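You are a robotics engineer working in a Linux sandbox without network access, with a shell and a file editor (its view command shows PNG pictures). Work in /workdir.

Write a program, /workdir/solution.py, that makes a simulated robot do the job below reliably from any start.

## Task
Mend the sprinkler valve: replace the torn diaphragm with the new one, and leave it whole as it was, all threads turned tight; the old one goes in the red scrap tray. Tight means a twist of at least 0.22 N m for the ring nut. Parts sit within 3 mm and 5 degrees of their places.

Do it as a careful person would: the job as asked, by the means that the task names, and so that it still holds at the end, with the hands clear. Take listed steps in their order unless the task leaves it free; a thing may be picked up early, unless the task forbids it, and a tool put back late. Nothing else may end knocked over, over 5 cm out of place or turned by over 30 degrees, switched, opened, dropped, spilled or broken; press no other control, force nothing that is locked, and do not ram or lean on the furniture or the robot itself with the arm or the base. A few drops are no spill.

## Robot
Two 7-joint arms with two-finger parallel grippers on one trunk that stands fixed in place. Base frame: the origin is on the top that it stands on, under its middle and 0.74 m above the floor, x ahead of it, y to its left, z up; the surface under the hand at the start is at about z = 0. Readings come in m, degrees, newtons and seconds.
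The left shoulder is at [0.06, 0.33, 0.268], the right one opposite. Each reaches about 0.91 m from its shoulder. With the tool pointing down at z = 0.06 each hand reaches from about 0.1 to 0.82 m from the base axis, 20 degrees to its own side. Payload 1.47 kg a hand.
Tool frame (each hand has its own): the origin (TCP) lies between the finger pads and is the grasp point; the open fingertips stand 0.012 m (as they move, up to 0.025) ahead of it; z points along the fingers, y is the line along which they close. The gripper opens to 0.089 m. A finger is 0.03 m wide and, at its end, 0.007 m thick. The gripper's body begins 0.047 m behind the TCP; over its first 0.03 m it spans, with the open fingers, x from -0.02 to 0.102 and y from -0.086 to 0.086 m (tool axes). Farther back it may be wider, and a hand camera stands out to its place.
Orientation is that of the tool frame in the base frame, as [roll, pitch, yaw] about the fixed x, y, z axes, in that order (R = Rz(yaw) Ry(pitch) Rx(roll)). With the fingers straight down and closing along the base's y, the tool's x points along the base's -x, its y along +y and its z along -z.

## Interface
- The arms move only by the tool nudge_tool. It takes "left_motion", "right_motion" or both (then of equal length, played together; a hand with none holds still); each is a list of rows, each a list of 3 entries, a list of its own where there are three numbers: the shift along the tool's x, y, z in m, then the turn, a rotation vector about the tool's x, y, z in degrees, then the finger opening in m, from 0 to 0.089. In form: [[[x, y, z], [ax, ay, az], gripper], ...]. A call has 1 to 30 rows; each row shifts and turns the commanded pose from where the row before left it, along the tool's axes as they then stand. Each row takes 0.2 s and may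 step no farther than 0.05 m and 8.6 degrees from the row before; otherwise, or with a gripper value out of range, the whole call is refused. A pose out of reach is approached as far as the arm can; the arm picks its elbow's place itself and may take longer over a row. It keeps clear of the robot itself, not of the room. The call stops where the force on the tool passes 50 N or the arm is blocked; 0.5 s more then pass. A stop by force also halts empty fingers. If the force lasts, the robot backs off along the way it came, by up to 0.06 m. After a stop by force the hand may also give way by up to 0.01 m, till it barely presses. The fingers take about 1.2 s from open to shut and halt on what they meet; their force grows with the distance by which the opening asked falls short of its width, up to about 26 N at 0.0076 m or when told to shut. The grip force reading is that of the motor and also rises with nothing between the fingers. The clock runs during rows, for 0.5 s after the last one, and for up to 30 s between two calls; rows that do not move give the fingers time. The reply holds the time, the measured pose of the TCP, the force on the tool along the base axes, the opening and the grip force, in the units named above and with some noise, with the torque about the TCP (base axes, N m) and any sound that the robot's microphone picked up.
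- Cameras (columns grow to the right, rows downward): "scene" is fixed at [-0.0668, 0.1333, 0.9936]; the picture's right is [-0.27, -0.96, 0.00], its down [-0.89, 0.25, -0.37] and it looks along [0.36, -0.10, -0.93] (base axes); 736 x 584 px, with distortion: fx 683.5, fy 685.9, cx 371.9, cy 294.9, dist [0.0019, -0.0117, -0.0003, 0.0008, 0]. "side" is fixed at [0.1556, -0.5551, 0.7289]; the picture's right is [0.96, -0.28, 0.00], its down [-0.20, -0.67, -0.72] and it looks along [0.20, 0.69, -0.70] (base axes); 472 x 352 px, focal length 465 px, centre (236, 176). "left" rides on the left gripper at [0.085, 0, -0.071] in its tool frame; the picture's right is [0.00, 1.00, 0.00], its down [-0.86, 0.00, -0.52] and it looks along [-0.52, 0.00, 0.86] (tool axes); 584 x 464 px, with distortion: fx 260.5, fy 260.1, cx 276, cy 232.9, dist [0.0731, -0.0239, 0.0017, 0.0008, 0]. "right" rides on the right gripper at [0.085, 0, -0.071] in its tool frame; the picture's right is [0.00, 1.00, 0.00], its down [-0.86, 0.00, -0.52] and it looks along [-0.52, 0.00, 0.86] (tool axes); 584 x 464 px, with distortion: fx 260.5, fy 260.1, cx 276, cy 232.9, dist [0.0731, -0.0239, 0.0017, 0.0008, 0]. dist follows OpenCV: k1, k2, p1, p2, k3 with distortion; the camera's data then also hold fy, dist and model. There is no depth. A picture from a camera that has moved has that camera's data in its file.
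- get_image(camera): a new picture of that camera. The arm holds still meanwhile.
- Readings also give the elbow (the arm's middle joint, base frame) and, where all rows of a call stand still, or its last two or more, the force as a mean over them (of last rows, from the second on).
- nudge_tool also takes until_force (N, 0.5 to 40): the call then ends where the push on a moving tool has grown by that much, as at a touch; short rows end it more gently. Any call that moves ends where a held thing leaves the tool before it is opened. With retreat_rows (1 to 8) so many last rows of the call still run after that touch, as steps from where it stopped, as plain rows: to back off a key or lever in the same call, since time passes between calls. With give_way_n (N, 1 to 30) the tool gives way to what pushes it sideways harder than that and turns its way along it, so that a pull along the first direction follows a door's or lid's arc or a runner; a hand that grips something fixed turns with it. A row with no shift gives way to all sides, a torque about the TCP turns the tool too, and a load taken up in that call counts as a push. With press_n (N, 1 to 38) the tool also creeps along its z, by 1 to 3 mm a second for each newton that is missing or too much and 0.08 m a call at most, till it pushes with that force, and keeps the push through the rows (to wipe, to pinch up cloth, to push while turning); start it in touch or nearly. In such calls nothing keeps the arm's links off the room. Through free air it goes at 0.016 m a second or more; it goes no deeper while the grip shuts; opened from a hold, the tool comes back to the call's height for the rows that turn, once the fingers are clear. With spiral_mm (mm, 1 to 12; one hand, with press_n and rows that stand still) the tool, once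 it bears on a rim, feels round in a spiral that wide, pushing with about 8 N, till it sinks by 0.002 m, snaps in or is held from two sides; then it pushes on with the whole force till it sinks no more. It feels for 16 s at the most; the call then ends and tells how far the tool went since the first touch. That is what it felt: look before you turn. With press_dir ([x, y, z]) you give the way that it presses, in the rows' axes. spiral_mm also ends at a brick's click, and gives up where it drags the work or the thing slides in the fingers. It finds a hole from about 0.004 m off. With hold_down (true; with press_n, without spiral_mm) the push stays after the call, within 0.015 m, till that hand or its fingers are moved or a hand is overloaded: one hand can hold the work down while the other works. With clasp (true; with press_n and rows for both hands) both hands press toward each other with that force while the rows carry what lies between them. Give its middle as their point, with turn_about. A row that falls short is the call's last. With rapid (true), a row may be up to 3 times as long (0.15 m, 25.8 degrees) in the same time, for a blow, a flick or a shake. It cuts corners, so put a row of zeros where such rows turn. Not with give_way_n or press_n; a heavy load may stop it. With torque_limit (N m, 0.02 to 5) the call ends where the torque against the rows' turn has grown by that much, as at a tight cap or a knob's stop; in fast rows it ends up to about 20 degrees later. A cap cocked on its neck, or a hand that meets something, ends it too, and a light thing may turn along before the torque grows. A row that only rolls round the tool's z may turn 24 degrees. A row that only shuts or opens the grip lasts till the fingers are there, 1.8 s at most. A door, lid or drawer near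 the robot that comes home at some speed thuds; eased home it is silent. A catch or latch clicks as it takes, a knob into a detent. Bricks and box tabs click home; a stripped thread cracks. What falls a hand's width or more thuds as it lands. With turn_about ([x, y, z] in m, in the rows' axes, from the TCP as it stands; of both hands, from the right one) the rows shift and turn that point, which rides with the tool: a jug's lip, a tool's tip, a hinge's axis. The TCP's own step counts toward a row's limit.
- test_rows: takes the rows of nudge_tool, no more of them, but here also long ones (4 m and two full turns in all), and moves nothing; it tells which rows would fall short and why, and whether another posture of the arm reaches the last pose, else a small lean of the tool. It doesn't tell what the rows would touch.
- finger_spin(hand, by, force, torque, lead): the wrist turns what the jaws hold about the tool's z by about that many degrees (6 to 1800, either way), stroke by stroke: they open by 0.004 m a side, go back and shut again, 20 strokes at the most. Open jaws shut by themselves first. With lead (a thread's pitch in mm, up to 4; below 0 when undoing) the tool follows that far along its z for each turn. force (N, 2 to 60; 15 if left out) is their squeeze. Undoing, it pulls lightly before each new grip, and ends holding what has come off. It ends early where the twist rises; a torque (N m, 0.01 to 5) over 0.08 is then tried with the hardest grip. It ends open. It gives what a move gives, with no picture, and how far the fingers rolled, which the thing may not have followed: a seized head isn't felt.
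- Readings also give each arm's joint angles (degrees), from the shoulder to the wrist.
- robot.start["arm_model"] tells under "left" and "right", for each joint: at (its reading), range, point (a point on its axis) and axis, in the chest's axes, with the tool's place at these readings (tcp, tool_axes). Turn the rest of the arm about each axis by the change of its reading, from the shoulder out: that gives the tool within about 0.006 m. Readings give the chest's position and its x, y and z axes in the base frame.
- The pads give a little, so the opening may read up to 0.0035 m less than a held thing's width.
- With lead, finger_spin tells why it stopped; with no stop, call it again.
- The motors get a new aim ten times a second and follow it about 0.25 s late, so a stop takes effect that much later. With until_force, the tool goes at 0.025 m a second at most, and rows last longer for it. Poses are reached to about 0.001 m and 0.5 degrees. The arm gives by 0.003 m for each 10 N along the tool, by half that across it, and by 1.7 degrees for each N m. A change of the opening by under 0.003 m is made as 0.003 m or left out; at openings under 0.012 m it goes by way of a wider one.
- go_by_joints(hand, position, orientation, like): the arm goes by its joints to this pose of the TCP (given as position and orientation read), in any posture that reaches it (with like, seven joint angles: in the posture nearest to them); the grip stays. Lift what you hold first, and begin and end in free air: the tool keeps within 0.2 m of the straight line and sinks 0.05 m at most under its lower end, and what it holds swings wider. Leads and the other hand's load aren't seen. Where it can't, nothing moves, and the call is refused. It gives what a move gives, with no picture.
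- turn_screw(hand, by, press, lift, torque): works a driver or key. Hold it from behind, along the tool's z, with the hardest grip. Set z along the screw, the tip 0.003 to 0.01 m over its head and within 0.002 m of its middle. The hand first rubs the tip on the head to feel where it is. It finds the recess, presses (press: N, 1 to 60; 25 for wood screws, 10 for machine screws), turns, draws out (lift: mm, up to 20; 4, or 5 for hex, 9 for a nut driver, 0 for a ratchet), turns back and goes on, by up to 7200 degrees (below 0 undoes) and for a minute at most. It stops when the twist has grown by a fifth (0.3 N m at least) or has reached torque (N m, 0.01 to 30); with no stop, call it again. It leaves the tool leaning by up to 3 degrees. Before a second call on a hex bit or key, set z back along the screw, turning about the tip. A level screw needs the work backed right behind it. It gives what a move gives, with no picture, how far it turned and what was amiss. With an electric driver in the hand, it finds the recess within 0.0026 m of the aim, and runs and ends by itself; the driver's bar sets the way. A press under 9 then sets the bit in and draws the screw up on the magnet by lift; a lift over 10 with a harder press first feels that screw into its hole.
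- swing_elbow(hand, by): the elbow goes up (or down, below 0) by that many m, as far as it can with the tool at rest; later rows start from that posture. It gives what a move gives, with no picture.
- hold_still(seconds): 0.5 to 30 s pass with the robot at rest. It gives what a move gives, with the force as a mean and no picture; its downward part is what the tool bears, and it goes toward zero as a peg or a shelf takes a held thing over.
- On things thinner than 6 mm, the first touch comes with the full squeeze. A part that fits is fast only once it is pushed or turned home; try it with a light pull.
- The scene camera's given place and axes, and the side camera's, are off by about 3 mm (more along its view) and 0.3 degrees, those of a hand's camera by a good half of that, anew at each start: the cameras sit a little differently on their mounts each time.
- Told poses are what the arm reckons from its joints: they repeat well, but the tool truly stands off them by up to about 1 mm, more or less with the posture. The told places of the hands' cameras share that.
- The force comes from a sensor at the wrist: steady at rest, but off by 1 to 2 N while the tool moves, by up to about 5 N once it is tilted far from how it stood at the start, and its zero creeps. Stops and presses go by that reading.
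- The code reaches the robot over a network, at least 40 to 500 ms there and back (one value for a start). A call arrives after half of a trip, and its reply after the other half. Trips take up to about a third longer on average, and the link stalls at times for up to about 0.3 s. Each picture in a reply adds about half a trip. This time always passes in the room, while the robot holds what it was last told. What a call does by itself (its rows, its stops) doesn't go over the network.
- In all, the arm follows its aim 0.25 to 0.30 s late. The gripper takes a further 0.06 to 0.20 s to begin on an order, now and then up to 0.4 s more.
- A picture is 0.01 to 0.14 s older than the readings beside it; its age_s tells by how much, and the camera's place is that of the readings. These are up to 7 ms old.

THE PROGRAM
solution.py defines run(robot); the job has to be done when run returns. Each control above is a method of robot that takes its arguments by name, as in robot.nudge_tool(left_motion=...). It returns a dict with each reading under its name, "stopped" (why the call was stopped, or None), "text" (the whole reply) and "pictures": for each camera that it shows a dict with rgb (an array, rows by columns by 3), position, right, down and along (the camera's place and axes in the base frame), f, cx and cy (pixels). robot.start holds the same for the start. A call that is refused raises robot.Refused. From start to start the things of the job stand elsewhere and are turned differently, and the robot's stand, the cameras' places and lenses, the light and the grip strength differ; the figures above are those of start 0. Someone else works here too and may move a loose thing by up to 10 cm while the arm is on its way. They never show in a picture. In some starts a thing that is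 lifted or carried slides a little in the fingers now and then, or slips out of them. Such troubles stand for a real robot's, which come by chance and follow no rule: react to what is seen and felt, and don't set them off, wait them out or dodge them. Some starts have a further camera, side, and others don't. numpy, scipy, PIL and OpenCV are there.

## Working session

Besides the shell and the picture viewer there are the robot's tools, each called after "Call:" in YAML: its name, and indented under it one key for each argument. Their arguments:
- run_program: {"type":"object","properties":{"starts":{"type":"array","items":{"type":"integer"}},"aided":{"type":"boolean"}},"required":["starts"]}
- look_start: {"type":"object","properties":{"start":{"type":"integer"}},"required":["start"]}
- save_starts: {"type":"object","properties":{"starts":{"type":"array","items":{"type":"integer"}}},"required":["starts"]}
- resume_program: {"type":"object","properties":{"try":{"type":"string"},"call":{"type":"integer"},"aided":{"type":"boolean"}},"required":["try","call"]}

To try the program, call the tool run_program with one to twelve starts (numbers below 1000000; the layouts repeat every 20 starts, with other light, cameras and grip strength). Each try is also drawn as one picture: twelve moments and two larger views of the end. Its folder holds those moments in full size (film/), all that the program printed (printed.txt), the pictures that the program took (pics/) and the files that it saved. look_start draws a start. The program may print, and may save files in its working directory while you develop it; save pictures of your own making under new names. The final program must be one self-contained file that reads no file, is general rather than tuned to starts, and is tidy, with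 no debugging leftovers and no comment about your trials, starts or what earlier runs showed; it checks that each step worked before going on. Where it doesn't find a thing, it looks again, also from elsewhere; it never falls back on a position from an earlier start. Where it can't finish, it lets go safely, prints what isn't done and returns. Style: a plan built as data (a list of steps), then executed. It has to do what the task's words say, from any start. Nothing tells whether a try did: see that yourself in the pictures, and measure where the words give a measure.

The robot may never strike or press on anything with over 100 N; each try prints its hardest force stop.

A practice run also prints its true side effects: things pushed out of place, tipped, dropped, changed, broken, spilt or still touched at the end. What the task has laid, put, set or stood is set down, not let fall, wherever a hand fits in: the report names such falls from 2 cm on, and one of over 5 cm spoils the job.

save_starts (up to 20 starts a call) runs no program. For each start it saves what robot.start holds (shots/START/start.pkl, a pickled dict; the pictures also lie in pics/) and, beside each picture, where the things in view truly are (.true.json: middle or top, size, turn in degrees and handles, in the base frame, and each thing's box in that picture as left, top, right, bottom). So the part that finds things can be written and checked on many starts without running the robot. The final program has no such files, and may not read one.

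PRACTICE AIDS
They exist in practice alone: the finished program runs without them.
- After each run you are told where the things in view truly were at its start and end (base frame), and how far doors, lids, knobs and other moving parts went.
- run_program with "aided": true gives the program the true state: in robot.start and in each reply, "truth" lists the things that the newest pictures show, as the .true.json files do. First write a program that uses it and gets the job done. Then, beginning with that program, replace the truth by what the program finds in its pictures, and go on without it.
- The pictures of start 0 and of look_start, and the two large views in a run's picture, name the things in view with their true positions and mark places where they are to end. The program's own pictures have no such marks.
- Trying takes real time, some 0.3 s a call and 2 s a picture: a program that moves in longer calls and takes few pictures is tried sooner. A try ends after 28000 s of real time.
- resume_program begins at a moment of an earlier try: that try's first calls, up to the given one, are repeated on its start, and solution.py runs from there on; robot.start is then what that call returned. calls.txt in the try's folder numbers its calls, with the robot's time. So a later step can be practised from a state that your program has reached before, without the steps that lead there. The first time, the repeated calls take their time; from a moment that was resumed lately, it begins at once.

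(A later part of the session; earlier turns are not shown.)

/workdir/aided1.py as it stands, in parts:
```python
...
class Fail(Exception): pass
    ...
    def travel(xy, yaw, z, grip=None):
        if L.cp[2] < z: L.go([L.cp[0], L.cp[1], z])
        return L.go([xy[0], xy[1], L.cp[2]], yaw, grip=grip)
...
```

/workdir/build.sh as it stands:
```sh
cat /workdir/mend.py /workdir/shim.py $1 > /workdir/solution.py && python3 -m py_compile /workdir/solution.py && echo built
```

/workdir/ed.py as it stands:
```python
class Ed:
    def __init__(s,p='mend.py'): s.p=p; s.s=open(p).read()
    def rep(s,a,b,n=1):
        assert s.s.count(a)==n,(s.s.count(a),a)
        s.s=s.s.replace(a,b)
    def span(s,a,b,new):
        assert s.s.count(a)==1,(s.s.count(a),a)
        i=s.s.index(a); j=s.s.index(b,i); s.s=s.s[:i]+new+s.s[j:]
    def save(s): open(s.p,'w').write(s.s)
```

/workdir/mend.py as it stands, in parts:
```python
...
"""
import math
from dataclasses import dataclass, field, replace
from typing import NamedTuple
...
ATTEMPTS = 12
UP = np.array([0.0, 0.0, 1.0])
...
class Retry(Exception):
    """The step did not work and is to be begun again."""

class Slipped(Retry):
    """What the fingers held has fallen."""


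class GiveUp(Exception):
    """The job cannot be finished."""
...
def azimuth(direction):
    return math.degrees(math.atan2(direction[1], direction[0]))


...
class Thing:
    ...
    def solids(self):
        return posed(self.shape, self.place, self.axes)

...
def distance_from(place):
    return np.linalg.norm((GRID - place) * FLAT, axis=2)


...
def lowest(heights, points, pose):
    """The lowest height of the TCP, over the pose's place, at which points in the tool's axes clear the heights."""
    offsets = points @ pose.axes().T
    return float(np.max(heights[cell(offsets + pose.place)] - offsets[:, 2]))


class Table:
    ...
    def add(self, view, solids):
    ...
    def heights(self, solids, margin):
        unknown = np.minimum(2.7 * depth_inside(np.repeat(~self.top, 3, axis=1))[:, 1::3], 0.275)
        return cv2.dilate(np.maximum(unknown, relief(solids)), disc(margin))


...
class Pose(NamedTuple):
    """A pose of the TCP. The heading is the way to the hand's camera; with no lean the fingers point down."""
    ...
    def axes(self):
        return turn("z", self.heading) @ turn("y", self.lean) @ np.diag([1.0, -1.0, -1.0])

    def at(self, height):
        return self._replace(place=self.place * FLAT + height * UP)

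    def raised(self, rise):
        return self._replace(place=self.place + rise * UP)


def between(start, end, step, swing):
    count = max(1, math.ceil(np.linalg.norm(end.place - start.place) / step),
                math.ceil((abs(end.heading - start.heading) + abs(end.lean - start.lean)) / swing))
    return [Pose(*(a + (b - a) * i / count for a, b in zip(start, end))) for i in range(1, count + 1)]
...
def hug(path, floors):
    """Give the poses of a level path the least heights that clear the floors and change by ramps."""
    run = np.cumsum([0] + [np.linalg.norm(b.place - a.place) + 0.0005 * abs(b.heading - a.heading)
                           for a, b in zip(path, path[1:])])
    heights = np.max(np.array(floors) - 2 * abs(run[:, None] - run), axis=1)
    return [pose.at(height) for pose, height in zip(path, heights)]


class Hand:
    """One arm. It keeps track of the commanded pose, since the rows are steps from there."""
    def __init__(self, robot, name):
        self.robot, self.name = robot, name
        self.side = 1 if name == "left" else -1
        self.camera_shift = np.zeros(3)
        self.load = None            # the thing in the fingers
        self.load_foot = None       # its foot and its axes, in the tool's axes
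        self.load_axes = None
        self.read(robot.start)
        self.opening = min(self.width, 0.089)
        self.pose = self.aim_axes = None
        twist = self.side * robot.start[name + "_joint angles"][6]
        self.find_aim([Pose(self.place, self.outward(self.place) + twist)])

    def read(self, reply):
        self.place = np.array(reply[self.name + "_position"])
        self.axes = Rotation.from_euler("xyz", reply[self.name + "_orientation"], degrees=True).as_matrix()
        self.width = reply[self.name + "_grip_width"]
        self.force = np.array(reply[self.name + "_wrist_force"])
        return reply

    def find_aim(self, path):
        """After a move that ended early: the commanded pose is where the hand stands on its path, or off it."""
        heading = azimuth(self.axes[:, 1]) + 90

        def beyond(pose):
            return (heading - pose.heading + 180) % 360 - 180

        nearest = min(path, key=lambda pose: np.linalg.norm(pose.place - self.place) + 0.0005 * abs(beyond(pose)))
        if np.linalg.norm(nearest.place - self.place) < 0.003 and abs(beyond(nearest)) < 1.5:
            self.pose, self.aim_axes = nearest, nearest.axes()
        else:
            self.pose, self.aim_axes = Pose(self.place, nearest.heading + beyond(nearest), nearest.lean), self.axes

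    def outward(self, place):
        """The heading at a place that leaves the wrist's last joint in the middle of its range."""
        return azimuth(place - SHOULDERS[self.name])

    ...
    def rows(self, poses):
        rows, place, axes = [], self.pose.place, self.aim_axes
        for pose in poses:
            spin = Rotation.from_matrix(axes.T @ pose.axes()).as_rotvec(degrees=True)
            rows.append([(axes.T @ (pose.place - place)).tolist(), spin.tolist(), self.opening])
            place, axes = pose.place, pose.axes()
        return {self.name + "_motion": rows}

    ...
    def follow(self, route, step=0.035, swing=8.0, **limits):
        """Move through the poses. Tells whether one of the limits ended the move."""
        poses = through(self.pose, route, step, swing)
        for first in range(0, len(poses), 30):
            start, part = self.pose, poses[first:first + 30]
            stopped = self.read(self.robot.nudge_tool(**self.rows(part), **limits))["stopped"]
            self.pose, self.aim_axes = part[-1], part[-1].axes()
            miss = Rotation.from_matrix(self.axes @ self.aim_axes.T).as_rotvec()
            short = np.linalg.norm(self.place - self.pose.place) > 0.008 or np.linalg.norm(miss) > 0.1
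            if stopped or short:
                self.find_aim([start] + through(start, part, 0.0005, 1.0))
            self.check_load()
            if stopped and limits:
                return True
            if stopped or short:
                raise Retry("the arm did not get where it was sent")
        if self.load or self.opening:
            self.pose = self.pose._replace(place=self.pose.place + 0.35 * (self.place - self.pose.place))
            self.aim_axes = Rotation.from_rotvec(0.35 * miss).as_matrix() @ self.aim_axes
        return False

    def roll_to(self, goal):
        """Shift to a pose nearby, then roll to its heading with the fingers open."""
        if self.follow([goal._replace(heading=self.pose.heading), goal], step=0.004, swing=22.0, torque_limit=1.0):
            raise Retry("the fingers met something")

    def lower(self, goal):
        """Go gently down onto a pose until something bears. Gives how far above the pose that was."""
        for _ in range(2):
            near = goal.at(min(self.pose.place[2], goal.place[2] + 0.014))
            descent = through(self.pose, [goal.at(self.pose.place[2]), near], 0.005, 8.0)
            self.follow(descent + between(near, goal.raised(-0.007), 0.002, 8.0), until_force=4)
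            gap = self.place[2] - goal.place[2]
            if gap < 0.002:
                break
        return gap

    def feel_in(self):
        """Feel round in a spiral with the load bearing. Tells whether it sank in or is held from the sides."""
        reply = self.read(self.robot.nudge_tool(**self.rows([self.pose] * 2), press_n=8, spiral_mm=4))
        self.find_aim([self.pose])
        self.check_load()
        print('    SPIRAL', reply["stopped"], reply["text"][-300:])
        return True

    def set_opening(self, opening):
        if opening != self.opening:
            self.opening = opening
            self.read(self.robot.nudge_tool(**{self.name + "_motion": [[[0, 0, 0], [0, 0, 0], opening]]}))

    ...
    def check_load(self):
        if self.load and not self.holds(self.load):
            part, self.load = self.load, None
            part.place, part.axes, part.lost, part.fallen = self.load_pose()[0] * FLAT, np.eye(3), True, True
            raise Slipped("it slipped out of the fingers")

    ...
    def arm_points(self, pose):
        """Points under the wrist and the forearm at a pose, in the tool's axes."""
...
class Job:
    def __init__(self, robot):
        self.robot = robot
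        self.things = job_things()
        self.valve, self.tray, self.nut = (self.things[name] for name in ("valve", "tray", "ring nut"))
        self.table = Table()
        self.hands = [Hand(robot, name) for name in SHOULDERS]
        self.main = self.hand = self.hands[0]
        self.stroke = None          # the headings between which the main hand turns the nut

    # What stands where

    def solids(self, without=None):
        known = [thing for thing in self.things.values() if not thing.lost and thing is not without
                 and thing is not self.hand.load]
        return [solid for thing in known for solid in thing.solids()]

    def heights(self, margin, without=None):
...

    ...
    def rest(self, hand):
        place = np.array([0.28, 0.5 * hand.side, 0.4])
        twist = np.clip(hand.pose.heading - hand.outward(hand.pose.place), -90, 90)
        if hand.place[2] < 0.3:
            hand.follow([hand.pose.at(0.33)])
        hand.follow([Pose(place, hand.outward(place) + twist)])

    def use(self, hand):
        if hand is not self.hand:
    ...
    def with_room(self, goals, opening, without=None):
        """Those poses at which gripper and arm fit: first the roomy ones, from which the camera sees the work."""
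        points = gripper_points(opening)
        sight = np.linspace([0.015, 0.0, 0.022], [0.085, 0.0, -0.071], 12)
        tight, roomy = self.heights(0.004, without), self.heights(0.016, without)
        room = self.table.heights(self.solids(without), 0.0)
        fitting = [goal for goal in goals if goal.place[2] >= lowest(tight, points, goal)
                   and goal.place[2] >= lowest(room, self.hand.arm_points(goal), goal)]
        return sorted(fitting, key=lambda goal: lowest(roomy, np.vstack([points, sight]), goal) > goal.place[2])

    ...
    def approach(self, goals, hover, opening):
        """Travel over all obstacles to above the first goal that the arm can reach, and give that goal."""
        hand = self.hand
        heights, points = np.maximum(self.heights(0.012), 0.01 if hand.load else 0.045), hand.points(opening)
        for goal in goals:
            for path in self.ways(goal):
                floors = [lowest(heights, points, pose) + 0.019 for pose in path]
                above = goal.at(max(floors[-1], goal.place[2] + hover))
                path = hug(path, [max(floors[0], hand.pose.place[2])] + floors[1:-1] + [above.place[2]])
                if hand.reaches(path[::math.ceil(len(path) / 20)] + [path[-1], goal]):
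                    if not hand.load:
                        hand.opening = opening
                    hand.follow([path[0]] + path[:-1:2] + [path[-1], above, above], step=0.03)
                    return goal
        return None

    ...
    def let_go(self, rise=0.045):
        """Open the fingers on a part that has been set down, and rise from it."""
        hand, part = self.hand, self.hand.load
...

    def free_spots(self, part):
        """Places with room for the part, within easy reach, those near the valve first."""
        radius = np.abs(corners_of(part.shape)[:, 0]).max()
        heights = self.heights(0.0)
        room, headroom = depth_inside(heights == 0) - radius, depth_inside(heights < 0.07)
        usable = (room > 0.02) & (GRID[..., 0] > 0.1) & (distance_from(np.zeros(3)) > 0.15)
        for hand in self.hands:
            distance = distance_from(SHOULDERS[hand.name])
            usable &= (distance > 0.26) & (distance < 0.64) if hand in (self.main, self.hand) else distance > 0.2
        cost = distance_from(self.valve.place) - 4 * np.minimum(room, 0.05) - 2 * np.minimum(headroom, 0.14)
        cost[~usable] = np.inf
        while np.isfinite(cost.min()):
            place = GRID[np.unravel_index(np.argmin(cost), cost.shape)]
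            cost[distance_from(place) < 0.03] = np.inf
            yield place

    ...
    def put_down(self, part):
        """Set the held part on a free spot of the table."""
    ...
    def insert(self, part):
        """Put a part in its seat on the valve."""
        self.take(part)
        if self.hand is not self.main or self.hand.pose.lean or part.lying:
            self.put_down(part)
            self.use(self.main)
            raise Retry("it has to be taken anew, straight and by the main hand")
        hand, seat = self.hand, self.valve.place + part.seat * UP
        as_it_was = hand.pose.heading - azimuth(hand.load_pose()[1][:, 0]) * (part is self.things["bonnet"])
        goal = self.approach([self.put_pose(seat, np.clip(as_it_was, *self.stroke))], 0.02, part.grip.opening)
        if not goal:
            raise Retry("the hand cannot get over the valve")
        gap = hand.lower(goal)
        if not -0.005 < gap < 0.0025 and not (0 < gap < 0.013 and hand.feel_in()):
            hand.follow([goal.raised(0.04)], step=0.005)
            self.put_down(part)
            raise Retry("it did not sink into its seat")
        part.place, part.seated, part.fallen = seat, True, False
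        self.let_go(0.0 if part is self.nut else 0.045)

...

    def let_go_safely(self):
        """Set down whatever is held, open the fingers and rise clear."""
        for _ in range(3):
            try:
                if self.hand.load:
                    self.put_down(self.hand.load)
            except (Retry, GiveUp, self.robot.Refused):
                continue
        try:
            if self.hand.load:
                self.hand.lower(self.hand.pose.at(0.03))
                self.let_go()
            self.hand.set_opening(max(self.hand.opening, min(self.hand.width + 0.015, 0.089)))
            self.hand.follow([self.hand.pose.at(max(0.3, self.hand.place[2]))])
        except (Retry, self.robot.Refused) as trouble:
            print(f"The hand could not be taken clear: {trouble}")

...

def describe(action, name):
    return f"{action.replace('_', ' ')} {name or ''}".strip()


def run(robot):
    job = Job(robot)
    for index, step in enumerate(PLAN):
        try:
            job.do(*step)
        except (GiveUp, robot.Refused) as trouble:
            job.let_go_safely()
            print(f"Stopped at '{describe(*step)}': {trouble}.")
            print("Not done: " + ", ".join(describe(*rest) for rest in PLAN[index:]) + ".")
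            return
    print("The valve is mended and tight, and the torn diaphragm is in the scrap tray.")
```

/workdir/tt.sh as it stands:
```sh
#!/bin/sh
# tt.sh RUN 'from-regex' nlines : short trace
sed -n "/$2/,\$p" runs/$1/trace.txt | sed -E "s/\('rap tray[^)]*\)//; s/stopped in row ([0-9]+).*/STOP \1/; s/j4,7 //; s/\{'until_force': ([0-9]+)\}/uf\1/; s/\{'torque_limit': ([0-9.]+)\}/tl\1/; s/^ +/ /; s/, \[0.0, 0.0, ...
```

View /workdir/runs/018_start17/film.png

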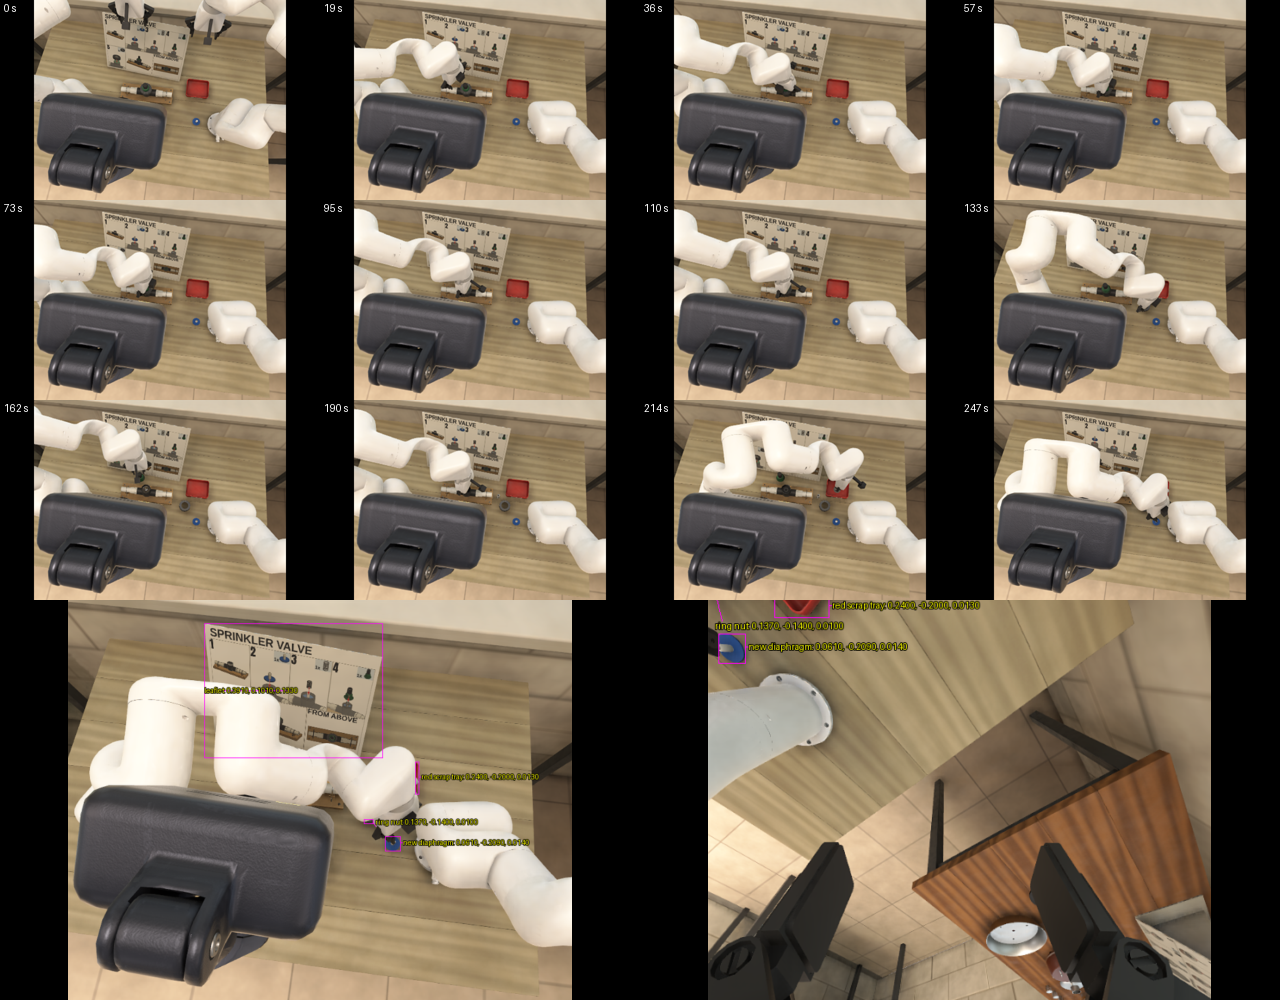

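```bash
cd /workdir; grep -n -B14 -A8 "SPIRAL" runs/018_start3/trace.txt | cut -c1-260; echo; sh tt.sh 018_start7 "STEP ('screw_on" 62 200; grep -h "lower (" runs/018_start*/trace.txt
```

```text
186-      #148 pic left [('iaphragm', [0.144, -0.144, 0.014], 0), ('e spring', [0.204, -0.048, 0.013], 0), ('e bonnet', [0.324, -0.148, 0.032], 0), ('ring nut', [0.232, -0.1, 0.01], 0), ('rap tray', [0.127, 0.086, 0.013], 0)]
187-    fit Q0.67 [0.1445, -0.1443, 0.0] shift [0.3, -0.1, 0.0]
188-      #150 t221 l 6r {'torque_limit': 1.0} p[0.1442, -0.1438, 0.0394] w0.0259 F[-0.1, 0.9, 0.5] Tz0.01 j4,7 [124, 19]  
189-      #151 t222 l 1r  p[0.1439, -0.1438, 0.0399] w0.0081 F[-0.1, 0.3, 0.3] Tz-0.01 j4,7 [124, 19]  
190-      #152 t224 l 1r  p[0.1439, -0.1438, 0.0398] w0.0259 F[-0.2, 0.3, 0.2] Tz0.00 j4,7 [124, 19]  
191-      #153 t226 l 6r {'torque_limit': 1.0} p[0.1451, -0.1438, 0.0398] w0.0259 F[-0.2, 0.1, 0.1] Tz0.00 j4,7 [125, 99]  
192-      #154 t227 l 1r  p[0.1439, -0.1437, 0.0397] w0.0081 F[-0.2, 0.2, 0.2] Tz0.00 j4,7 [125, 99]  
193-      #155 t228 l 3r  p[0.1442, -0.1439, 0.0541] w0.0081 F[0.0, 0.2, 0.2] Tz-0.01 j4,7 [125, 98]  
194-      #157 t232 l 17r  p[0.2294, 0.1192, 0.142] w0.0081 F[-0.2, 0.1, 0.4] Tz0.00 j4,7 [162, 40]  
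195-    approach ('left', [0.23, 0.1197, 0.1099], 2, 53, 0.0)
196-      #158 t235 l 16r {'until_force': 4} p[0.2303, 0.1192, 0.1186] w0.0081 F[-0.3, 0.3, 0.5] Tz0.01 j4,7 [164, 40] stopped in row 10 (left hand): the force on the tool changed by as much as  
197-      #159 t236 l 10r {'until_force': 4} p[0.2302, 0.1192, 0.1186] w0.0081 F[-0.4, 0.6, 0.4] Tz0.02 j4,7 [164, 40] stopped in row 4 (left hand): the force on the tool changed by as much as w 
198-    lower ('gap 8.7', 'xy err', [0.2, -0.5], 'foot', [0.1, 0.0, 39.7])
199-      #160 t244 l 2r {'press_n': 8, 'spiral_mm': 4} p[0.2288, 0.1206, 0.1092] w0.0081 F[0.2, 0.0, 1.1] Tz-0.01 j4,7 [166, 39] stopped in row 2 (left hand): it sank and bears again, or is held from two  ['the left tool went since the first touch: [-0.0016, 
200:    SPIRAL stopped in row 2 (left hand): it sank and bears again, or is held from two sides; the commanded pose is now the measured one  -170.0]
201-the left tool went since the first touch: [-0.0016, 0.0012, 0.0]
202-chest position: [-0.0, 0.0001, 0.268]
203-chest axes: [[1.0, 0.0, 0.0], [0.0, 1.0, 0.0], [0.0, 0.0, 1.0]]
204-stopped in row 2 (left hand): it sank and bears again, or is held from two sides; the commanded pose is now the measured one
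205-      #161 t245 l 1r  p[0.2287, 0.1206, 0.1092] w0.0259 F[-0.1, 0.3, 0.3] Tz-0.01 j4,7 [166, 39]  
206-      #162 t246 l 3r  p[0.2288, 0.1205, 0.1543] w0.0259 F[-0.1, 0.4, 0.3] Tz-0.01 j4,7 [161, 39]  
207-STEP ('insert', 'spring') call 162 t 246.4
208-      #164 t251 l 16r  p[0.2039, -0.0485, 0.0884] w0.0318 F[-0.2, 0.5, 0.4] Tz0.00 j4,7 [141, -18]  

STEP ('screw_on','ring nut') call 161 t 302.9
 #163 t307 l 19r  p[0.315,0.3913,0.0833] w0.0748 F[0.2,-0.1,-0.2] Tz-0.01 [163,-25]  
 approach ('left',[0.3149,0.3908,0.0263],-59,-72,0)
 #164 pic left [('iaphragm',[0.23,0.17,0.084],0),('e bonnet',[0.23,0.171,0.107],0),('ring nut',[0.315,0.391,0.01],0)]
 search grey [('0.79',[0.315,0.39,0.0],[0.0,-0.0,1.0])]
 spot ('ring nut',True,[0.3151,0.3905,0.0])
 #165 t312 l 16r uf6 p[0.3151,0.3903,0.0264] w0.0748 F[0.2,-0.2,-0.1] Tz0.00 [164,-22]  
 #166 pic left [('iaphragm',[0.23,0.17,0.084],0),('e bonnet',[0.23,0.171,0.107],0),('ring nut',[0.315,0.391,0.01],0)]
 fit Q0.62 [0.3144,0.3914,0.0] shift [-0.8,0.9,0.0]
 #167 t314 l 1r  p[0.3151,0.3903,0.0263] w0.0588 F[0.3,-0.2,0.4] Tz0.00 [164,-22]  
 #168 t315 l 4r  p[0.3149,0.3901,0.0409] w0.0588 F[0.3,-0.2,-0.5] Tz-0.01 [164,-23]  
 #170 t321 l 25r  p[0.2307,0.17,0.1815] w0.0588 F[0.3,-0.1,-0.4] Tz0.00 [162,8]  
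 approach ('left',[0.23,0.17,0.1065],-59,-16,0.0)
 #171 t327 l 25r uf4 p[0.2299,0.1699,0.1014] w0.0588 F[0.4,-0.2,0.1] Tz-0.01 [171,9] STOP 25
 lower ('gap -5.1','xy err',[-0.1,-0.1],'foot',[-0.2,-0.0,26.3])
 #172 t330 l 10r  p[0.2303,0.1696,0.1466] w0.0588 F[0.2,-0.2,-0.4] Tz-0.01 [167,8]  
 #174 t334 l 18r  p[0.2522,-0.0484,0.0543] w0.0588 F[0.2,0.0,-0.3] Tz0.00 [138,-6]  
 approach ('left',[0.2521,-0.0482,0.0265],-59,4,0.0)
 #175 t338 l 15r uf4 p[0.2518,-0.0487,0.0215] w0.0588 F[-0.2,0.3,0.8] Tz0.02 [138,-10] STOP 15
 lower ('gap -5.0','xy err',[-0.3,-0.5],'foot',[-0.2,-0.0,26.3])
 #176 t339 l 1r  p[0.2518,-0.0488,0.0215] w0.0748 F[0.2,-0.1,0.1] Tz0.00 [138,-10]  
 #177 t340 l 3r  p[0.2516,-0.0484,0.0662] w0.0748 F[0.2,-0.1,0.0] Tz-0.02 [138,-3]  
 #178 pic left [('iaphragm',[0.23,0.17,0.084],0),('e bonnet',[0.23,0.171,0.107],0),('ring nut',[0.252,-0.049,0.01],0),('iaphragm',[0.116,-0.118,0.018],0),]
 search grey [('0.78',[0.252,-0.049,0.0],[0.0,-0.0,1.0])]
 spot ('ring nut',True,[0.2522,-0.0489,0.0])
screw on ring nut: it did not sink into its seat; trying again
 #180 t342 l 5r  p[0.2521,-0.0492,0.0834] w0.0748 F[0.3,-0.1,-0.2] Tz-0.01 [137,-1]  
 approach ('left',[0.2522,-0.0489,0.0263],-59,4,0)
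 #181 pic left [('iaphragm',[0.23,0.17,0.084],0),('e bonnet',[0.23,0.171,0.107],0),('ring nut',[0.252,-0.049,0.01],0),('iaphragm',[0.116,-0.118,0.018],0),]
 search grey [('0.80',[0.252,-0.049,0.0],[0.0,-0.0,1.0])]
 spot ('ring nut',True,[0.2521,-0.0488,0.0])
 #182 t347 l 16r uf6 p[0.2522,-0.0483,0.0259] w0.0748 F[0.1,-0.4,0.0] Tz-0.01 [138,-9]  
 #183 pic left [('iaphragm',[0.23,0.17,0.084],0),('e bonnet',[0.23,0.171,0.107],0),('ring nut',[0.252,-0.049,0.01],0),('iaphragm',[0.116,-0.118,0.018],0),]
 fit Q0.60 [0.2513,-0.0476,0.0] shift [-0.8,1.2,0.0]
 #185 t349 l 6r tl1.0 p[0.2521,-0.049,0.0264] w0.0748 F[0.1,-0.1,-0.2] Tz0.00 [138,-92]  
 #186 t351 l 1r  p[0.2521,-0.0489,0.0264] w0.0588 F[0.1,-0.4,-0.1] Tz-0.02 [138,-92]  
 #187 t352 l 1r  p[0.2521,-0.0488,0.0263] w0.0748 F[0.1,-0.2,-0.1] Tz-0.01 [138,-92]  
 #188 t354 l 6r tl1.0 p[0.2523,-0.0488,0.0265] w0.0751 F[0.1,-0.1,-0.1] Tz-0.01 [138,-9]  
 #189 t356 l 1r  p[0.2523,-0.0489,0.0265] w0.0588 F[0.3,-0.2,0.1] Tz-0.01 [138,-9]  
 #190 t357 l 3r  p[0.252,-0.0484,0.0418] w0.0588 F[0.2,-0.2,-0.5] Tz0.00 [138,-7]  
 #192 t361 l 16r  p[0.2302,0.1698,0.1818] w0.0588 F[0.2,-0.3,-0.3] Tz-0.02 [162,9]  
 approach ('left',[0.23,0.17,0.1067],-59,-16,0.0)
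 #193 t367 l 25r uf4 p[0.2301,0.1699,0.1067] w0.0588 F[0.1,-0.4,0.4] Tz-0.01 [171,9] STOP 23
 lower ('gap 0.0','xy err',[0.1,-0.1],'foot',[-0.1,0.0,26.5])
 #194 t368 l 1r  p[0.2301,0.17,0.1067] w0.0748 F[0.2,-0.2,0.0] Tz0.00 [171,9]  
 #195 t369 l 1r  p[0.2301,0.1699,0.1067] w0.0748 F[0.2,-0.2,-0.1] Tz0.01 [171,9]  
 #196 t370 l 2r tl1.0 p[0.2301,0.17,0.1067] w0.0748 F[0.2,-0.2,-0.1] Tz0.00 [171,9]  
 #197 t372 l 1r  p[0.2301,0.1699,0.1068] w0.0588 F[0.2,-0.2,0.1] Tz-0.02 [171,10]  
 #198 t375 l 15r tl0.25 p[0.2301,0.17,0.1057] w0.0588 F[-0.6,1.2,2.7] Tz0.01 [168,-95]  
 #199 t377 l 1r  p[0.2296,0.1698,0.1048] w0.0748 F[0.2,-0.3,-0.2] Tz0.00 [168,-95]  
 #200 t379 l 7r tl1.0 p[0.2295,0.17,0.1047] w0.0748 F[0.2,-0.1,-0.1] Tz-0.02 [170,10]  
 #201 t381 l 1r  p[0.2296,0.17,0.1049] w0.0588 F[0.2,-0.3,0.1] Tz-0.02 [170,10]  
 #202 t384 l 15r tl0.25 p[0.2301,0.1699,0.1037] w0.0588 F[-1.2,0.6,2.6] Tz0.04 [168,-95]  
 #203 t386 l 1r  p[0.2301,0.1701,0.1027] w0.0751 F[0.0,-0.3,-0.1] Tz-0.01 [168,-95]  
 #204 t388 l 7r tl1.0 p[0.2296,0.1703,0.1027] w0.0751 F[0.1,-0.2,-0.1] Tz0.00 [171,10]  
 #205 t390 l 1r  p[0.2298,0.1705,0.1032] w0.0588 F[-0.1,-0.5,0.0] Tz0.00 [171,10]  
 #206 t394 l 15r tl0.25 p[0.2305,0.17,0.1022] w0.0588 F[1.5,-2.0,-0.8] Tz0.00 [168,-95]  
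 #207 t396 l 1r  p[0.2306,0.1707,0.1027] w0.0748 F[0.1,-0.2,-0.4] Tz-0.01 [168,-96]  
 #208 t398 l 7r tl1.0 p[0.2302,0.1703,0.1031] w0.0748 F[0.1,-0.3,-0.3] Tz0.00 [171,10]  
 #209 t400 l 1r  p[0.2303,0.1699,0.1035] w0.0588 F[-0.1,-0.5,0.6] Tz-0.04 [171,9]  
 #210 t404 l 15r tl0.25 p[0.2302,0.17,0.1024] w0.0588 F[-2.5,1.5,5.0] Tz0.03 [168,-96]  
 #211 t405 l 1r  p[0.2301,0.17,0.1011] w0.0751 F[0.0,-0.2,-0.3] Tz-0.01 [168,-95]  
    lower ('gap -2.1', 'xy err', [1.0, -0.5], 'foot', [-0.0, 0.0, 26.3])
    lower ('gap -0.3', 'xy err', [-0.2, -0.4], 'foot', [-0.2, -0.0, 64.1])
    lower ('gap -0.4', 'xy err', [-0.8, -0.1], 'foot', [-0.2, 0.0, 35.1])
    lower ('gap -0.5', 'xy err', [0.1, -0.5], 'foot', [0.1, 0.0, 39.4])
    lower ('gap -0.0', 'xy err', [-1.4, -0.4], 'foot', [5.3, 0.0, 37.3])
    lower ('gap -0.6', 'xy err', [0.4, -0.2], 'foot', [-0.2, 0.0, 39.0])
    lower ('gap -0.9', 'xy err', [0.3, 0.1], 'foot', [-0.6, -0.0, 34.5])
    lower ('gap -0.4', 'xy err', [1.0, -0.2], 'foot', [0.5, -0.0, 63.0])
    lower ('gap -0.5', 'xy err', [-0.2, -0.1], 'foot', [-0.1, -0.0, 26.1])
    lower ('gap -1.8', 'xy err', [0.7, -0.2], 'foot', [0.0, -0.0, 26.3])
    lower ('gap -0.2', 'xy err', [-0.1, -0.1], 'foot', [0.1, 0.0, 63.9])
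    lower ('gap -0.7', 'xy err', [0.6, -0.4], 'foot', [-0.4, -0.0, 35.1])
    lower ('gap -0.3', 'xy err', [0.6, -0.1], 'foot', [-0.3, -0.0, 38.9])
    lower ('gap -0.5', 'xy err', [0.4, -0.1], 'foot', [0.0, 0.0, 26.3])
    lower ('gap -0.2', 'xy err', [-0.2, -0.8], 'foot', [0.6, 0.0, 63.0])
    lower ('gap -0.9', 'xy err', [-0.4, -0.6], 'foot', [1.6, 0.0, 35.0])
    lower ('gap -0.3', 'xy err', [0.5, 0.4], 'foot', [-0.2, -0.0, 38.6])
    lower ('gap -0.2', 'xy err', [-0.1, -0.1], 'foot', [5.6, -0.0, 37.4])
    lower ('gap 8.7', 'xy err', [0.2, -0.5], 'foot', [0.1, 0.0, 39.7])
    lower ('gap -0.9', 'xy err', [0.4, -0.2], 'foot', [-0.4, 0.0, 35.0])
    lower ('gap -0.3', 'xy err', [0.4, -0.4], 'foot', [0.3, -0.0, 63.3])
    lower ('gap -0.0', 'xy err', [0.1, -0.2], 'foot', [0.2, -0.0, 26.0])
    lower ('gap -4.9', 'xy err', [-0.7, 0.3], 'foot', [0.1, 0.0, 26.3])
    lower ('gap 5.8', 'xy err', [-0.2, 0.3], 'foot', [0.9, -0.0, 64.0])
    lower ('gap -0.6', 'xy err', [0.6, 0.1], 'foot', [-0.5, 0.0, 35.0])
    lower ('gap 4.4', 'xy err', [0.5, -0.9], 'foot', [0.1, 0.0, 39.0])
    lower ('gap -0.3', 'xy err', [0.0, -0.7], 'foot', [0.9, 0.0, 39.0])
    lower ('gap -1.0', 'xy err', [0.6, -0.4], 'foot', [-0.2, 0.0, 35.6])
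    lower ('gap -0.2', 'xy err', [0.4, -0.3], 'foot', [-0.3, 0.0, 63.4])
    lower ('gap -5.1', 'xy err', [-0.1, -0.1], 'foot', [-0.2, -0.0, 26.3])
    lower ('gap -5.0', 'xy err', [-0.3, -0.5], 'foot', [-0.2, -0.0, 26.3])
    lower ('gap 0.0', 'xy err', [0.1, -0.1], 'foot', [-0.1, 0.0, 26.5])
```

```bash
cd /workdir; cat > e19.py <<'EOF'
from ed import Ed
e=Ed()
e.rep('''class Slipped(Retry):
    """What the fingers held has fallen."""
''','''class Stuck(Retry):
    """The arm did not get where it was sent."""


class Slipped(Retry):
    """What the fingers held has fallen."""

    def __init__(self, part):
        super().__init__("it slipped out of the fingers")
        self.part = part
''')
e.rep('''raise Slipped("it slipped out of the fingers")''','raise Slipped(part)')
e.rep('''raise Retry("the arm did not get where it was sent")''','''raise Stuck("the arm did not get where it was sent")''')
e.rep('''    def raised(self, rise):
        return self._replace(place=self.place + rise * UP)
''','''    def raised(self, rise):
        return self._replace(place=self.place + rise * UP)

    def apart(self, other):
        """The way to another pose, with the turn counted as a length."""
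        return np.linalg.norm(other.place - self.place) + 0.0005 * abs(other.heading - self.heading)
''')
e.rep('''    run = np.cumsum([0] + [np.linalg.norm(b.place - a.place) + 0.0005 * abs(b.heading - a.heading)
                           for a, b in zip(path, path[1:])])
''','''    run = np.cumsum([0] + [a.apart(b) for a, b in zip(path, path[1:])])
''')
e.rep('''        self.load_axes = None
        self.read(robot.start)''','''        self.load_axes = None
        self.trail = []             # the poses by which it came through free air
        self.read(robot.start)''')
e.span('''    def find_aim(self, path):''','''    def outward''','''    def find_aim(self, path, within=0.003):
        """After a move that ended early: the commanded pose is where the hand stands on its path, or off it."""
        heading = azimuth(self.axes[:, 1]) + 90

        def beyond(pose):
            return (heading - pose.heading + 180) % 360 - 180

        nearest = min(path, key=lambda pose: pose.apart(Pose(self.place, pose.heading + beyond(pose))))
        if np.linalg.norm(nearest.place - self.place) < within and abs(beyond(nearest)) < 1.5:
            self.pose, self.aim_axes = nearest, nearest.axes()
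        else:
            self.pose, self.aim_axes = Pose(self.place, nearest.heading + beyond(nearest), nearest.lean), self.axes

''')
e.rep('''    def roll_to(self, goal):''','''    def travel(self, route):
        try:
            self.follow(route, step=0.03)
        finally:
            self.trail += route[:1 + np.argmin([self.pose.apart(pose) for pose in route])]

    def back_out(self):
        """Go back a stretch of the way by which the hand came."""
        way, self.trail = self.trail[:-8:-1], self.trail[:-6]
        self.follow(way, step=0.005, swing=4.0, until_force=6)

    def roll_to(self, goal):''')
e.span('''    def feel_in(self):''','''    def set_opening''','''    def feel_in(self):
        """Feel round in a spiral with the load bearing. Tells whether it sank in or is held from the sides."""
        reply = self.read(self.robot.nudge_tool(**self.rows([self.pose] * 2), press_n=8, spiral_mm=4))
        self.find_aim([self.pose], within=0.0)
        self.check_load()
        return "sank and bears again" in reply["text"]

''')
e.rep('''        self.stroke = None          # the headings between which the main hand turns the nut
''','''        self.stroke = None          # the headings between which the main hand turns the nut
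        self.goal = None            # the pose that was last made for
        self.shunned = []           # goals on the way to which the arm got stuck
''')
e.rep('''        if hand.place[2] < 0.3:
            hand.follow([hand.pose.at(0.33)])
        hand.follow([Pose(place, hand.outward(place) + twist)])
''','''        if hand.place[2] < 0.3:
            hand.follow([hand.pose.at(0.33)])
        hand.trail = []
        hand.follow([Pose(place, hand.outward(place) + twist)])
''')
e.rep('''                   and goal.place[2] >= lowest(room, self.hand.arm_points(goal), goal)]''','''                   and goal.place[2] >= lowest(room, self.hand.arm_points(goal), goal)
                   and all(goal.lean != other.lean or goal.apart(other) > 0.02 for other in self.shunned)]''')
e.rep('''        heights, points = np.maximum(self.heights(0.012), 0.01 if hand.load else 0.045), hand.points(opening)
''','''        heights = np.maximum(self.table.heights(self.solids(), 0.012), 0.01 if hand.load else 0.045)
        points = hand.points(opening)
''')
e.rep('''                    hand.follow([path[0]] + path[:-1:2] + [path[-1], above, above], step=0.03)
''','''                    self.goal = goal
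                    hand.travel([path[0]] + path[:-1:2] + [path[-1], above, above])
''')
e.rep('''"""Places with room for the part, within easy reach, those near the valve first."""''','''"""Places with room for the part, within easy reach, those near the hand first."""''')
e.rep('''cost = distance_from(self.valve.place) - 4''','''cost = distance_from(self.hand.place) - 4''')
e.rep('''if not -0.005 < gap < 0.0025 and''','''if not -0.006 < gap < 0.0025 and''')
e.rep('''goal.raised(-0.007), 0.002''','''goal.raised(-0.008), 0.002''')
e.span('''    def let_go_safely(self):''','''def describe''','''    def empty_hand(self):
        if self.hand.load:
            self.put_down(self.hand.load)

    def clear_hand(self):
        """Open the fingers and rise; what is still held is first lowered until it bears."""
        hand = self.hand
        if hand.load:
            hand.lower(hand.pose.at(0.03))
            self.let_go(0.0)
        hand.set_opening(max(hand.opening, min(hand.width + 0.015, 0.089)))
        hand.follow([hand.pose.at(max(0.3, hand.place[2]))])

    # Doing a step until it has worked

    def recover(self, trouble):
        if isinstance(trouble, Stuck):
            self.shunned += [self.goal] if self.goal else []
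            self.hand.back_out()
        elif isinstance(trouble, Slipped) and np.linalg.norm(trouble.part.place - self.valve.place) < 0.006:
            part = trouble.part     # it has likely dropped into its seat, so it is felt for there first
            part.place, part.seated, part.lost = self.valve.place + part.seat * UP, True, False

    def do(self, action, name=None):
        trouble = None
        for _ in range(ATTEMPTS):
            try:
                self.recover(trouble)
                return getattr(self, action)(*([self.things[name]] if name else []))
            except Retry as error:
                trouble = error
                print(f"{describe(action, name)}: {trouble}; trying again")
        raise GiveUp(trouble)


''')
e.rep('''            job.let_go_safely()
            print(f"Stopped at''','''            for action in ("empty_hand", "clear_hand"):
                with contextlib.suppress(GiveUp, robot.Refused):
                    job.do(action)
            print(f"Stopped at''')
e.rep('import math\n','import contextlib\nimport math\n')
e.save()
EOF
python3 e19.py && sh build.sh
```

```text
built
```

```bash
cd /workdir; cat > inject.py <<'EOF'


# ---- practice only: let parts go in mid-carry to exercise the recovery code
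import random
_P_DROP = 0.45
_state = dict(n=0, done=set(), step=None, rng=None)
_travel, _do0 = Hand.travel, Job.do
def _do(self, *a):
    _state['step'] = a
    return _do0(self, *a)
Job.do = _do
class _Dropper:
    def __init__(s, robot, hand, frac): s.robot, s.hand, s.frac, s.Refused = robot, hand, frac, robot.Refused
    def __getattr__(s, name): return getattr(s.robot, name)
    def nudge_tool(s, **k):
        key = s.hand.name + '_motion'; rows = [list(r) for r in k[key]]
        n = max(1, int(s.frac * len(rows))); rows = rows[:n + 1]
        rows[-1][2] = min(0.089, s.hand.width + 0.008)
        s.robot.nudge_tool(**{key: rows})
        s.robot.hold_still(seconds=0.5)
        r = dict(s.robot.nudge_tool(**{key: [[[0, 0, 0], [0, 0, 0], 0.0]]})); r['stopped'] = 'test drop'
        print('DROP', _state['step'], 'at', r[s.hand.name + '_position'])
        return r
def _travel2(self, route):
    if _state['rng'] is None: _state['rng'] = random.Random(str(self.robot.start['left_position']))
    if self.load and _state['step'] not in _state['done']:
        _state['done'].add(_state['step'])
        if _state['rng'].random() < _P_DROP:
            real = self.robot; self.robot = _Dropper(real, self, _state['rng'].random())
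            try: return _travel(self, route)
            finally: self.robot = real
    return _travel(self, route)
Hand.travel = _travel2
EOF
sh build.sh
```

```text
built
```

Call:
run_program:
  starts: [17,1,10,12,4,37]
  aided: true

```text
start 17: the program ran to its end; ended at 477 s after 228 calls; force stops 0; side effects: none; picture: runs/019_start17/film.png
truly, at the start (base frame, m): new diaphragm middle [0.061, -0.209, 0.014], turned 3.0 degrees; valve bonnet middle [0.18, 0.07, 0.107], turned -90.0 degrees; ring nut middle [0.18, 0.07, 0.082], turned -90.0 degrees; red scrap tray top [0.24, -0.2, 0.004], turned -90.0 degrees; leaflet middle [0.391, 0.101, 0.133], turned -96.0 degrees; red scrap tray middle [0.24, -0.2, 0.013], turned -90.0 degrees
truly, at the end (base frame, m): new diaphragm middle [0.18, 0.071, 0.084], turned -136.0 degrees; valve bonnet middle [0.18, 0.07, 0.107], turned 106.0 degrees; ring nut middle [0.18, 0.07, 0.082], turned 23.0 degrees; torn diaphragm middle [0.239, -0.2, 0.018], turned -89.0 degrees; red scrap tray top [0.24, -0.2, 0.004], turned -90.0 degrees; leaflet middle [0.391, 0.101, 0.133], turned -96.0 degrees; red scrap tray middle [0.24, -0.2, 0.013], turned -90.0 degrees
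insert new diaphragm: it is not where it was; trying again
insert new diaphragm: the arm did not get where it was sent; trying again
insert new diaphragm: it has to be taken anew, straight and by the main hand; trying again
The valve is mended and tight, and the torn diaphragm is in the scrap tray.

start 1: the program ran to its end; ended at 457 s after 205 calls; force stops 0; side effects: none; picture: runs/019_start1/film.png
truly, at the start (base frame, m): new diaphragm middle [0.081, -0.055, 0.014], turned 25.0 degrees; valve bonnet middle [0.23, 0.02, 0.107], turned -90.0 degrees; ring nut middle [0.23, 0.02, 0.082], turned -90.0 degrees; red scrap tray top [0.29, -0.25, 0.004], turned -90.0 degrees; leaflet middle [0.461, 0.127, 0.133], turned -91.0 degrees; red scrap tray middle [0.29, -0.25, 0.013], turned -90.0 degrees
truly, at the end (base frame, m): new diaphragm middle [0.23, 0.02, 0.084], turned 10.0 degrees; valve bonnet middle [0.23, 0.02, 0.107], turned -90.0 degrees; ring nut middle [0.23, 0.02, 0.082], turned 76.0 degrees; torn diaphragm middle [0.29, -0.251, 0.018], turned -89.0 degrees; red scrap tray top [0.29, -0.25, 0.004], turned -90.0 degrees; leaflet middle [0.461, 0.127, 0.133], turned -91.0 degrees; red scrap tray middle [0.29, -0.25, 0.013], turned -90.0 degrees
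insert new diaphragm: the arm did not get where it was sent; trying again
The valve is mended and tight, and the torn diaphragm is in the scrap tray.

start 10: the program ran to its end; ended at 438 s after 190 calls; force stops 0; side effects: none; picture: runs/019_start10/film.png
truly, at the start (base frame, m): new diaphragm middle [0.089, -0.048, 0.014], turned 15.0 degrees; valve bonnet middle [0.23, 0.17, 0.107], turned -90.0 degrees; ring nut middle [0.23, 0.17, 0.082], turned -90.0 degrees; red scrap tray top [0.202, -0.103, 0.004], turned 90.0 degrees; leaflet middle [0.453, 0.2, 0.133], turned -76.0 degrees
truly, at the end (base frame, m): valve bonnet middle [0.23, 0.17, 0.107], turned -90.0 degrees; ring nut middle [0.23, 0.17, 0.082], turned 61.0 degrees; torn diaphragm middle [0.202, -0.103, 0.018], turned -90.0 degrees; red scrap tray top [0.202, -0.103, 0.004], turned 90.0 degrees; leaflet middle [0.453, 0.2, 0.133], turned -76.0 degrees; red scrap tray middle [0.202, -0.103, 0.013], turned 90.0 degrees
insert new diaphragm: it has to be taken anew, straight and by the main hand; trying again
The valve is mended and tight, and the torn diaphragm is in the scrap tray.

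start 12: the program ran to its end; ended at 372 s after 205 calls; force stops 0; side effects: none; picture: runs/019_start12/film.png
truly, at the start (base frame, m): new diaphragm middle [0.327, 0.154, 0.014], turned -153.0 degrees; valve bonnet middle [0.23, 0.22, 0.107], turned -90.0 degrees; ring nut middle [0.23, 0.22, 0.082], turned -90.0 degrees; red scrap tray top [0.29, -0.05, 0.004], turned -90.0 degrees; leaflet middle [0.513, 0.301, 0.133], turned -86.0 degrees; red scrap tray middle [0.29, -0.05, 0.013], turned -90.0 degrees
truly, at the end (base frame, m): new diaphragm middle [0.23, 0.221, 0.084], turned -153.0 degrees; valve bonnet middle [0.23, 0.22, 0.107], turned -89.0 degrees; ring nut middle [0.23, 0.22, 0.082], turned -1.0 degrees; torn diaphragm middle [0.291, -0.05, 0.018], turned -90.0 degrees; red scrap tray top [0.29, -0.05, 0.004], turned -90.0 degrees; leaflet middle [0.513, 0.301, 0.133], turned -86.0 degrees; red scrap tray middle [0.29, -0.05, 0.013], turned -90.0 degrees
screw on ring nut: it is not where it was; trying again
The valve is mended and tight, and the torn diaphragm is in the scrap tray.

start 4: the program ran to its end; ended at 373 s after 177 calls; force stops 0; side effects: none; picture: runs/019_start4/film.png
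truly, at the start (base frame, m): new diaphragm middle [0.143, 0.032, 0.014], turned -53.0 degrees; valve bonnet middle [0.23, 0.07, 0.107], turned -90.0 degrees; ring nut middle [0.23, 0.07, 0.082], turned -90.0 degrees; red scrap tray top [0.171, -0.208, 0.004], turned 108.0 degrees; leaflet middle [0.451, -0.006, 0.133], turned -108.0 degrees; red scrap tray middle [0.171, -0.208, 0.013], turned 108.0 degrees
truly, at the end (base frame, m): new diaphragm middle [0.23, 0.07, 0.084], turned -54.0 degrees; valve bonnet middle [0.231, 0.07, 0.107], turned -90.0 degrees; ring nut middle [0.23, 0.07, 0.082], turned 77.0 degrees; torn diaphragm middle [0.168, -0.207, 0.018], turned -90.0 degrees; red scrap tray top [0.171, -0.208, 0.004], turned 108.0 degrees; leaflet middle [0.451, -0.006, 0.133], turned -108.0 degrees; red scrap tray middle [0.171, -0.208, 0.013], turned 108.0 degrees
The valve is mended and tight, and the torn diaphragm is in the scrap tray.

start 37: the program ran to its end; ended at 7 s after 1 calls; force stops 0; side effects: none; picture: runs/019_start37/film.png
truly, at the start (base frame, m): new diaphragm middle [0.061, -0.209, 0.014], turned 3.0 degrees; valve bonnet middle [0.18, 0.07, 0.107], turned -90.0 degrees; ring nut middle [0.18, 0.07, 0.082], turned -90.0 degrees; red scrap tray top [0.24, -0.2, 0.004], turned -90.0 degrees; leaflet middle [0.391, 0.101, 0.133], turned -96.0 degrees; red scrap tray middle [0.24, -0.2, 0.013], turned -90.0 degrees
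truly, at the end (base frame, m): new diaphragm middle [0.061, -0.209, 0.014], turned 3.0 degrees; valve bonnet middle [0.18, 0.07, 0.107], turned -90.0 degrees; ring nut middle [0.18, 0.07, 0.082], turned -90.0 degrees; red scrap tray top [0.24, -0.2, 0.004], turned -90.0 degrees; red scrap tray middle [0.24, -0.2, 0.013], turned -90.0 degrees; leaflet middle [0.391, 0.101, 0.133], turned -96.0 degrees
    self.follow(way, step=0.005, swing=4.0, until_force=6)
    ~~~~~~~~~~~^^^^^^^^^^^^^^^^^^^^^^^^^^^^^^^^^^^^^^^^^^^
  File "solution.py", line 523, in follow
    self.aim_axes = Rotation.from_rotvec(0.35 * miss).as_matrix() @ self.aim_axes
                                                ^^^^
UnboundLocalError: cannot access local variable 'miss' where it is not associated with a value
```

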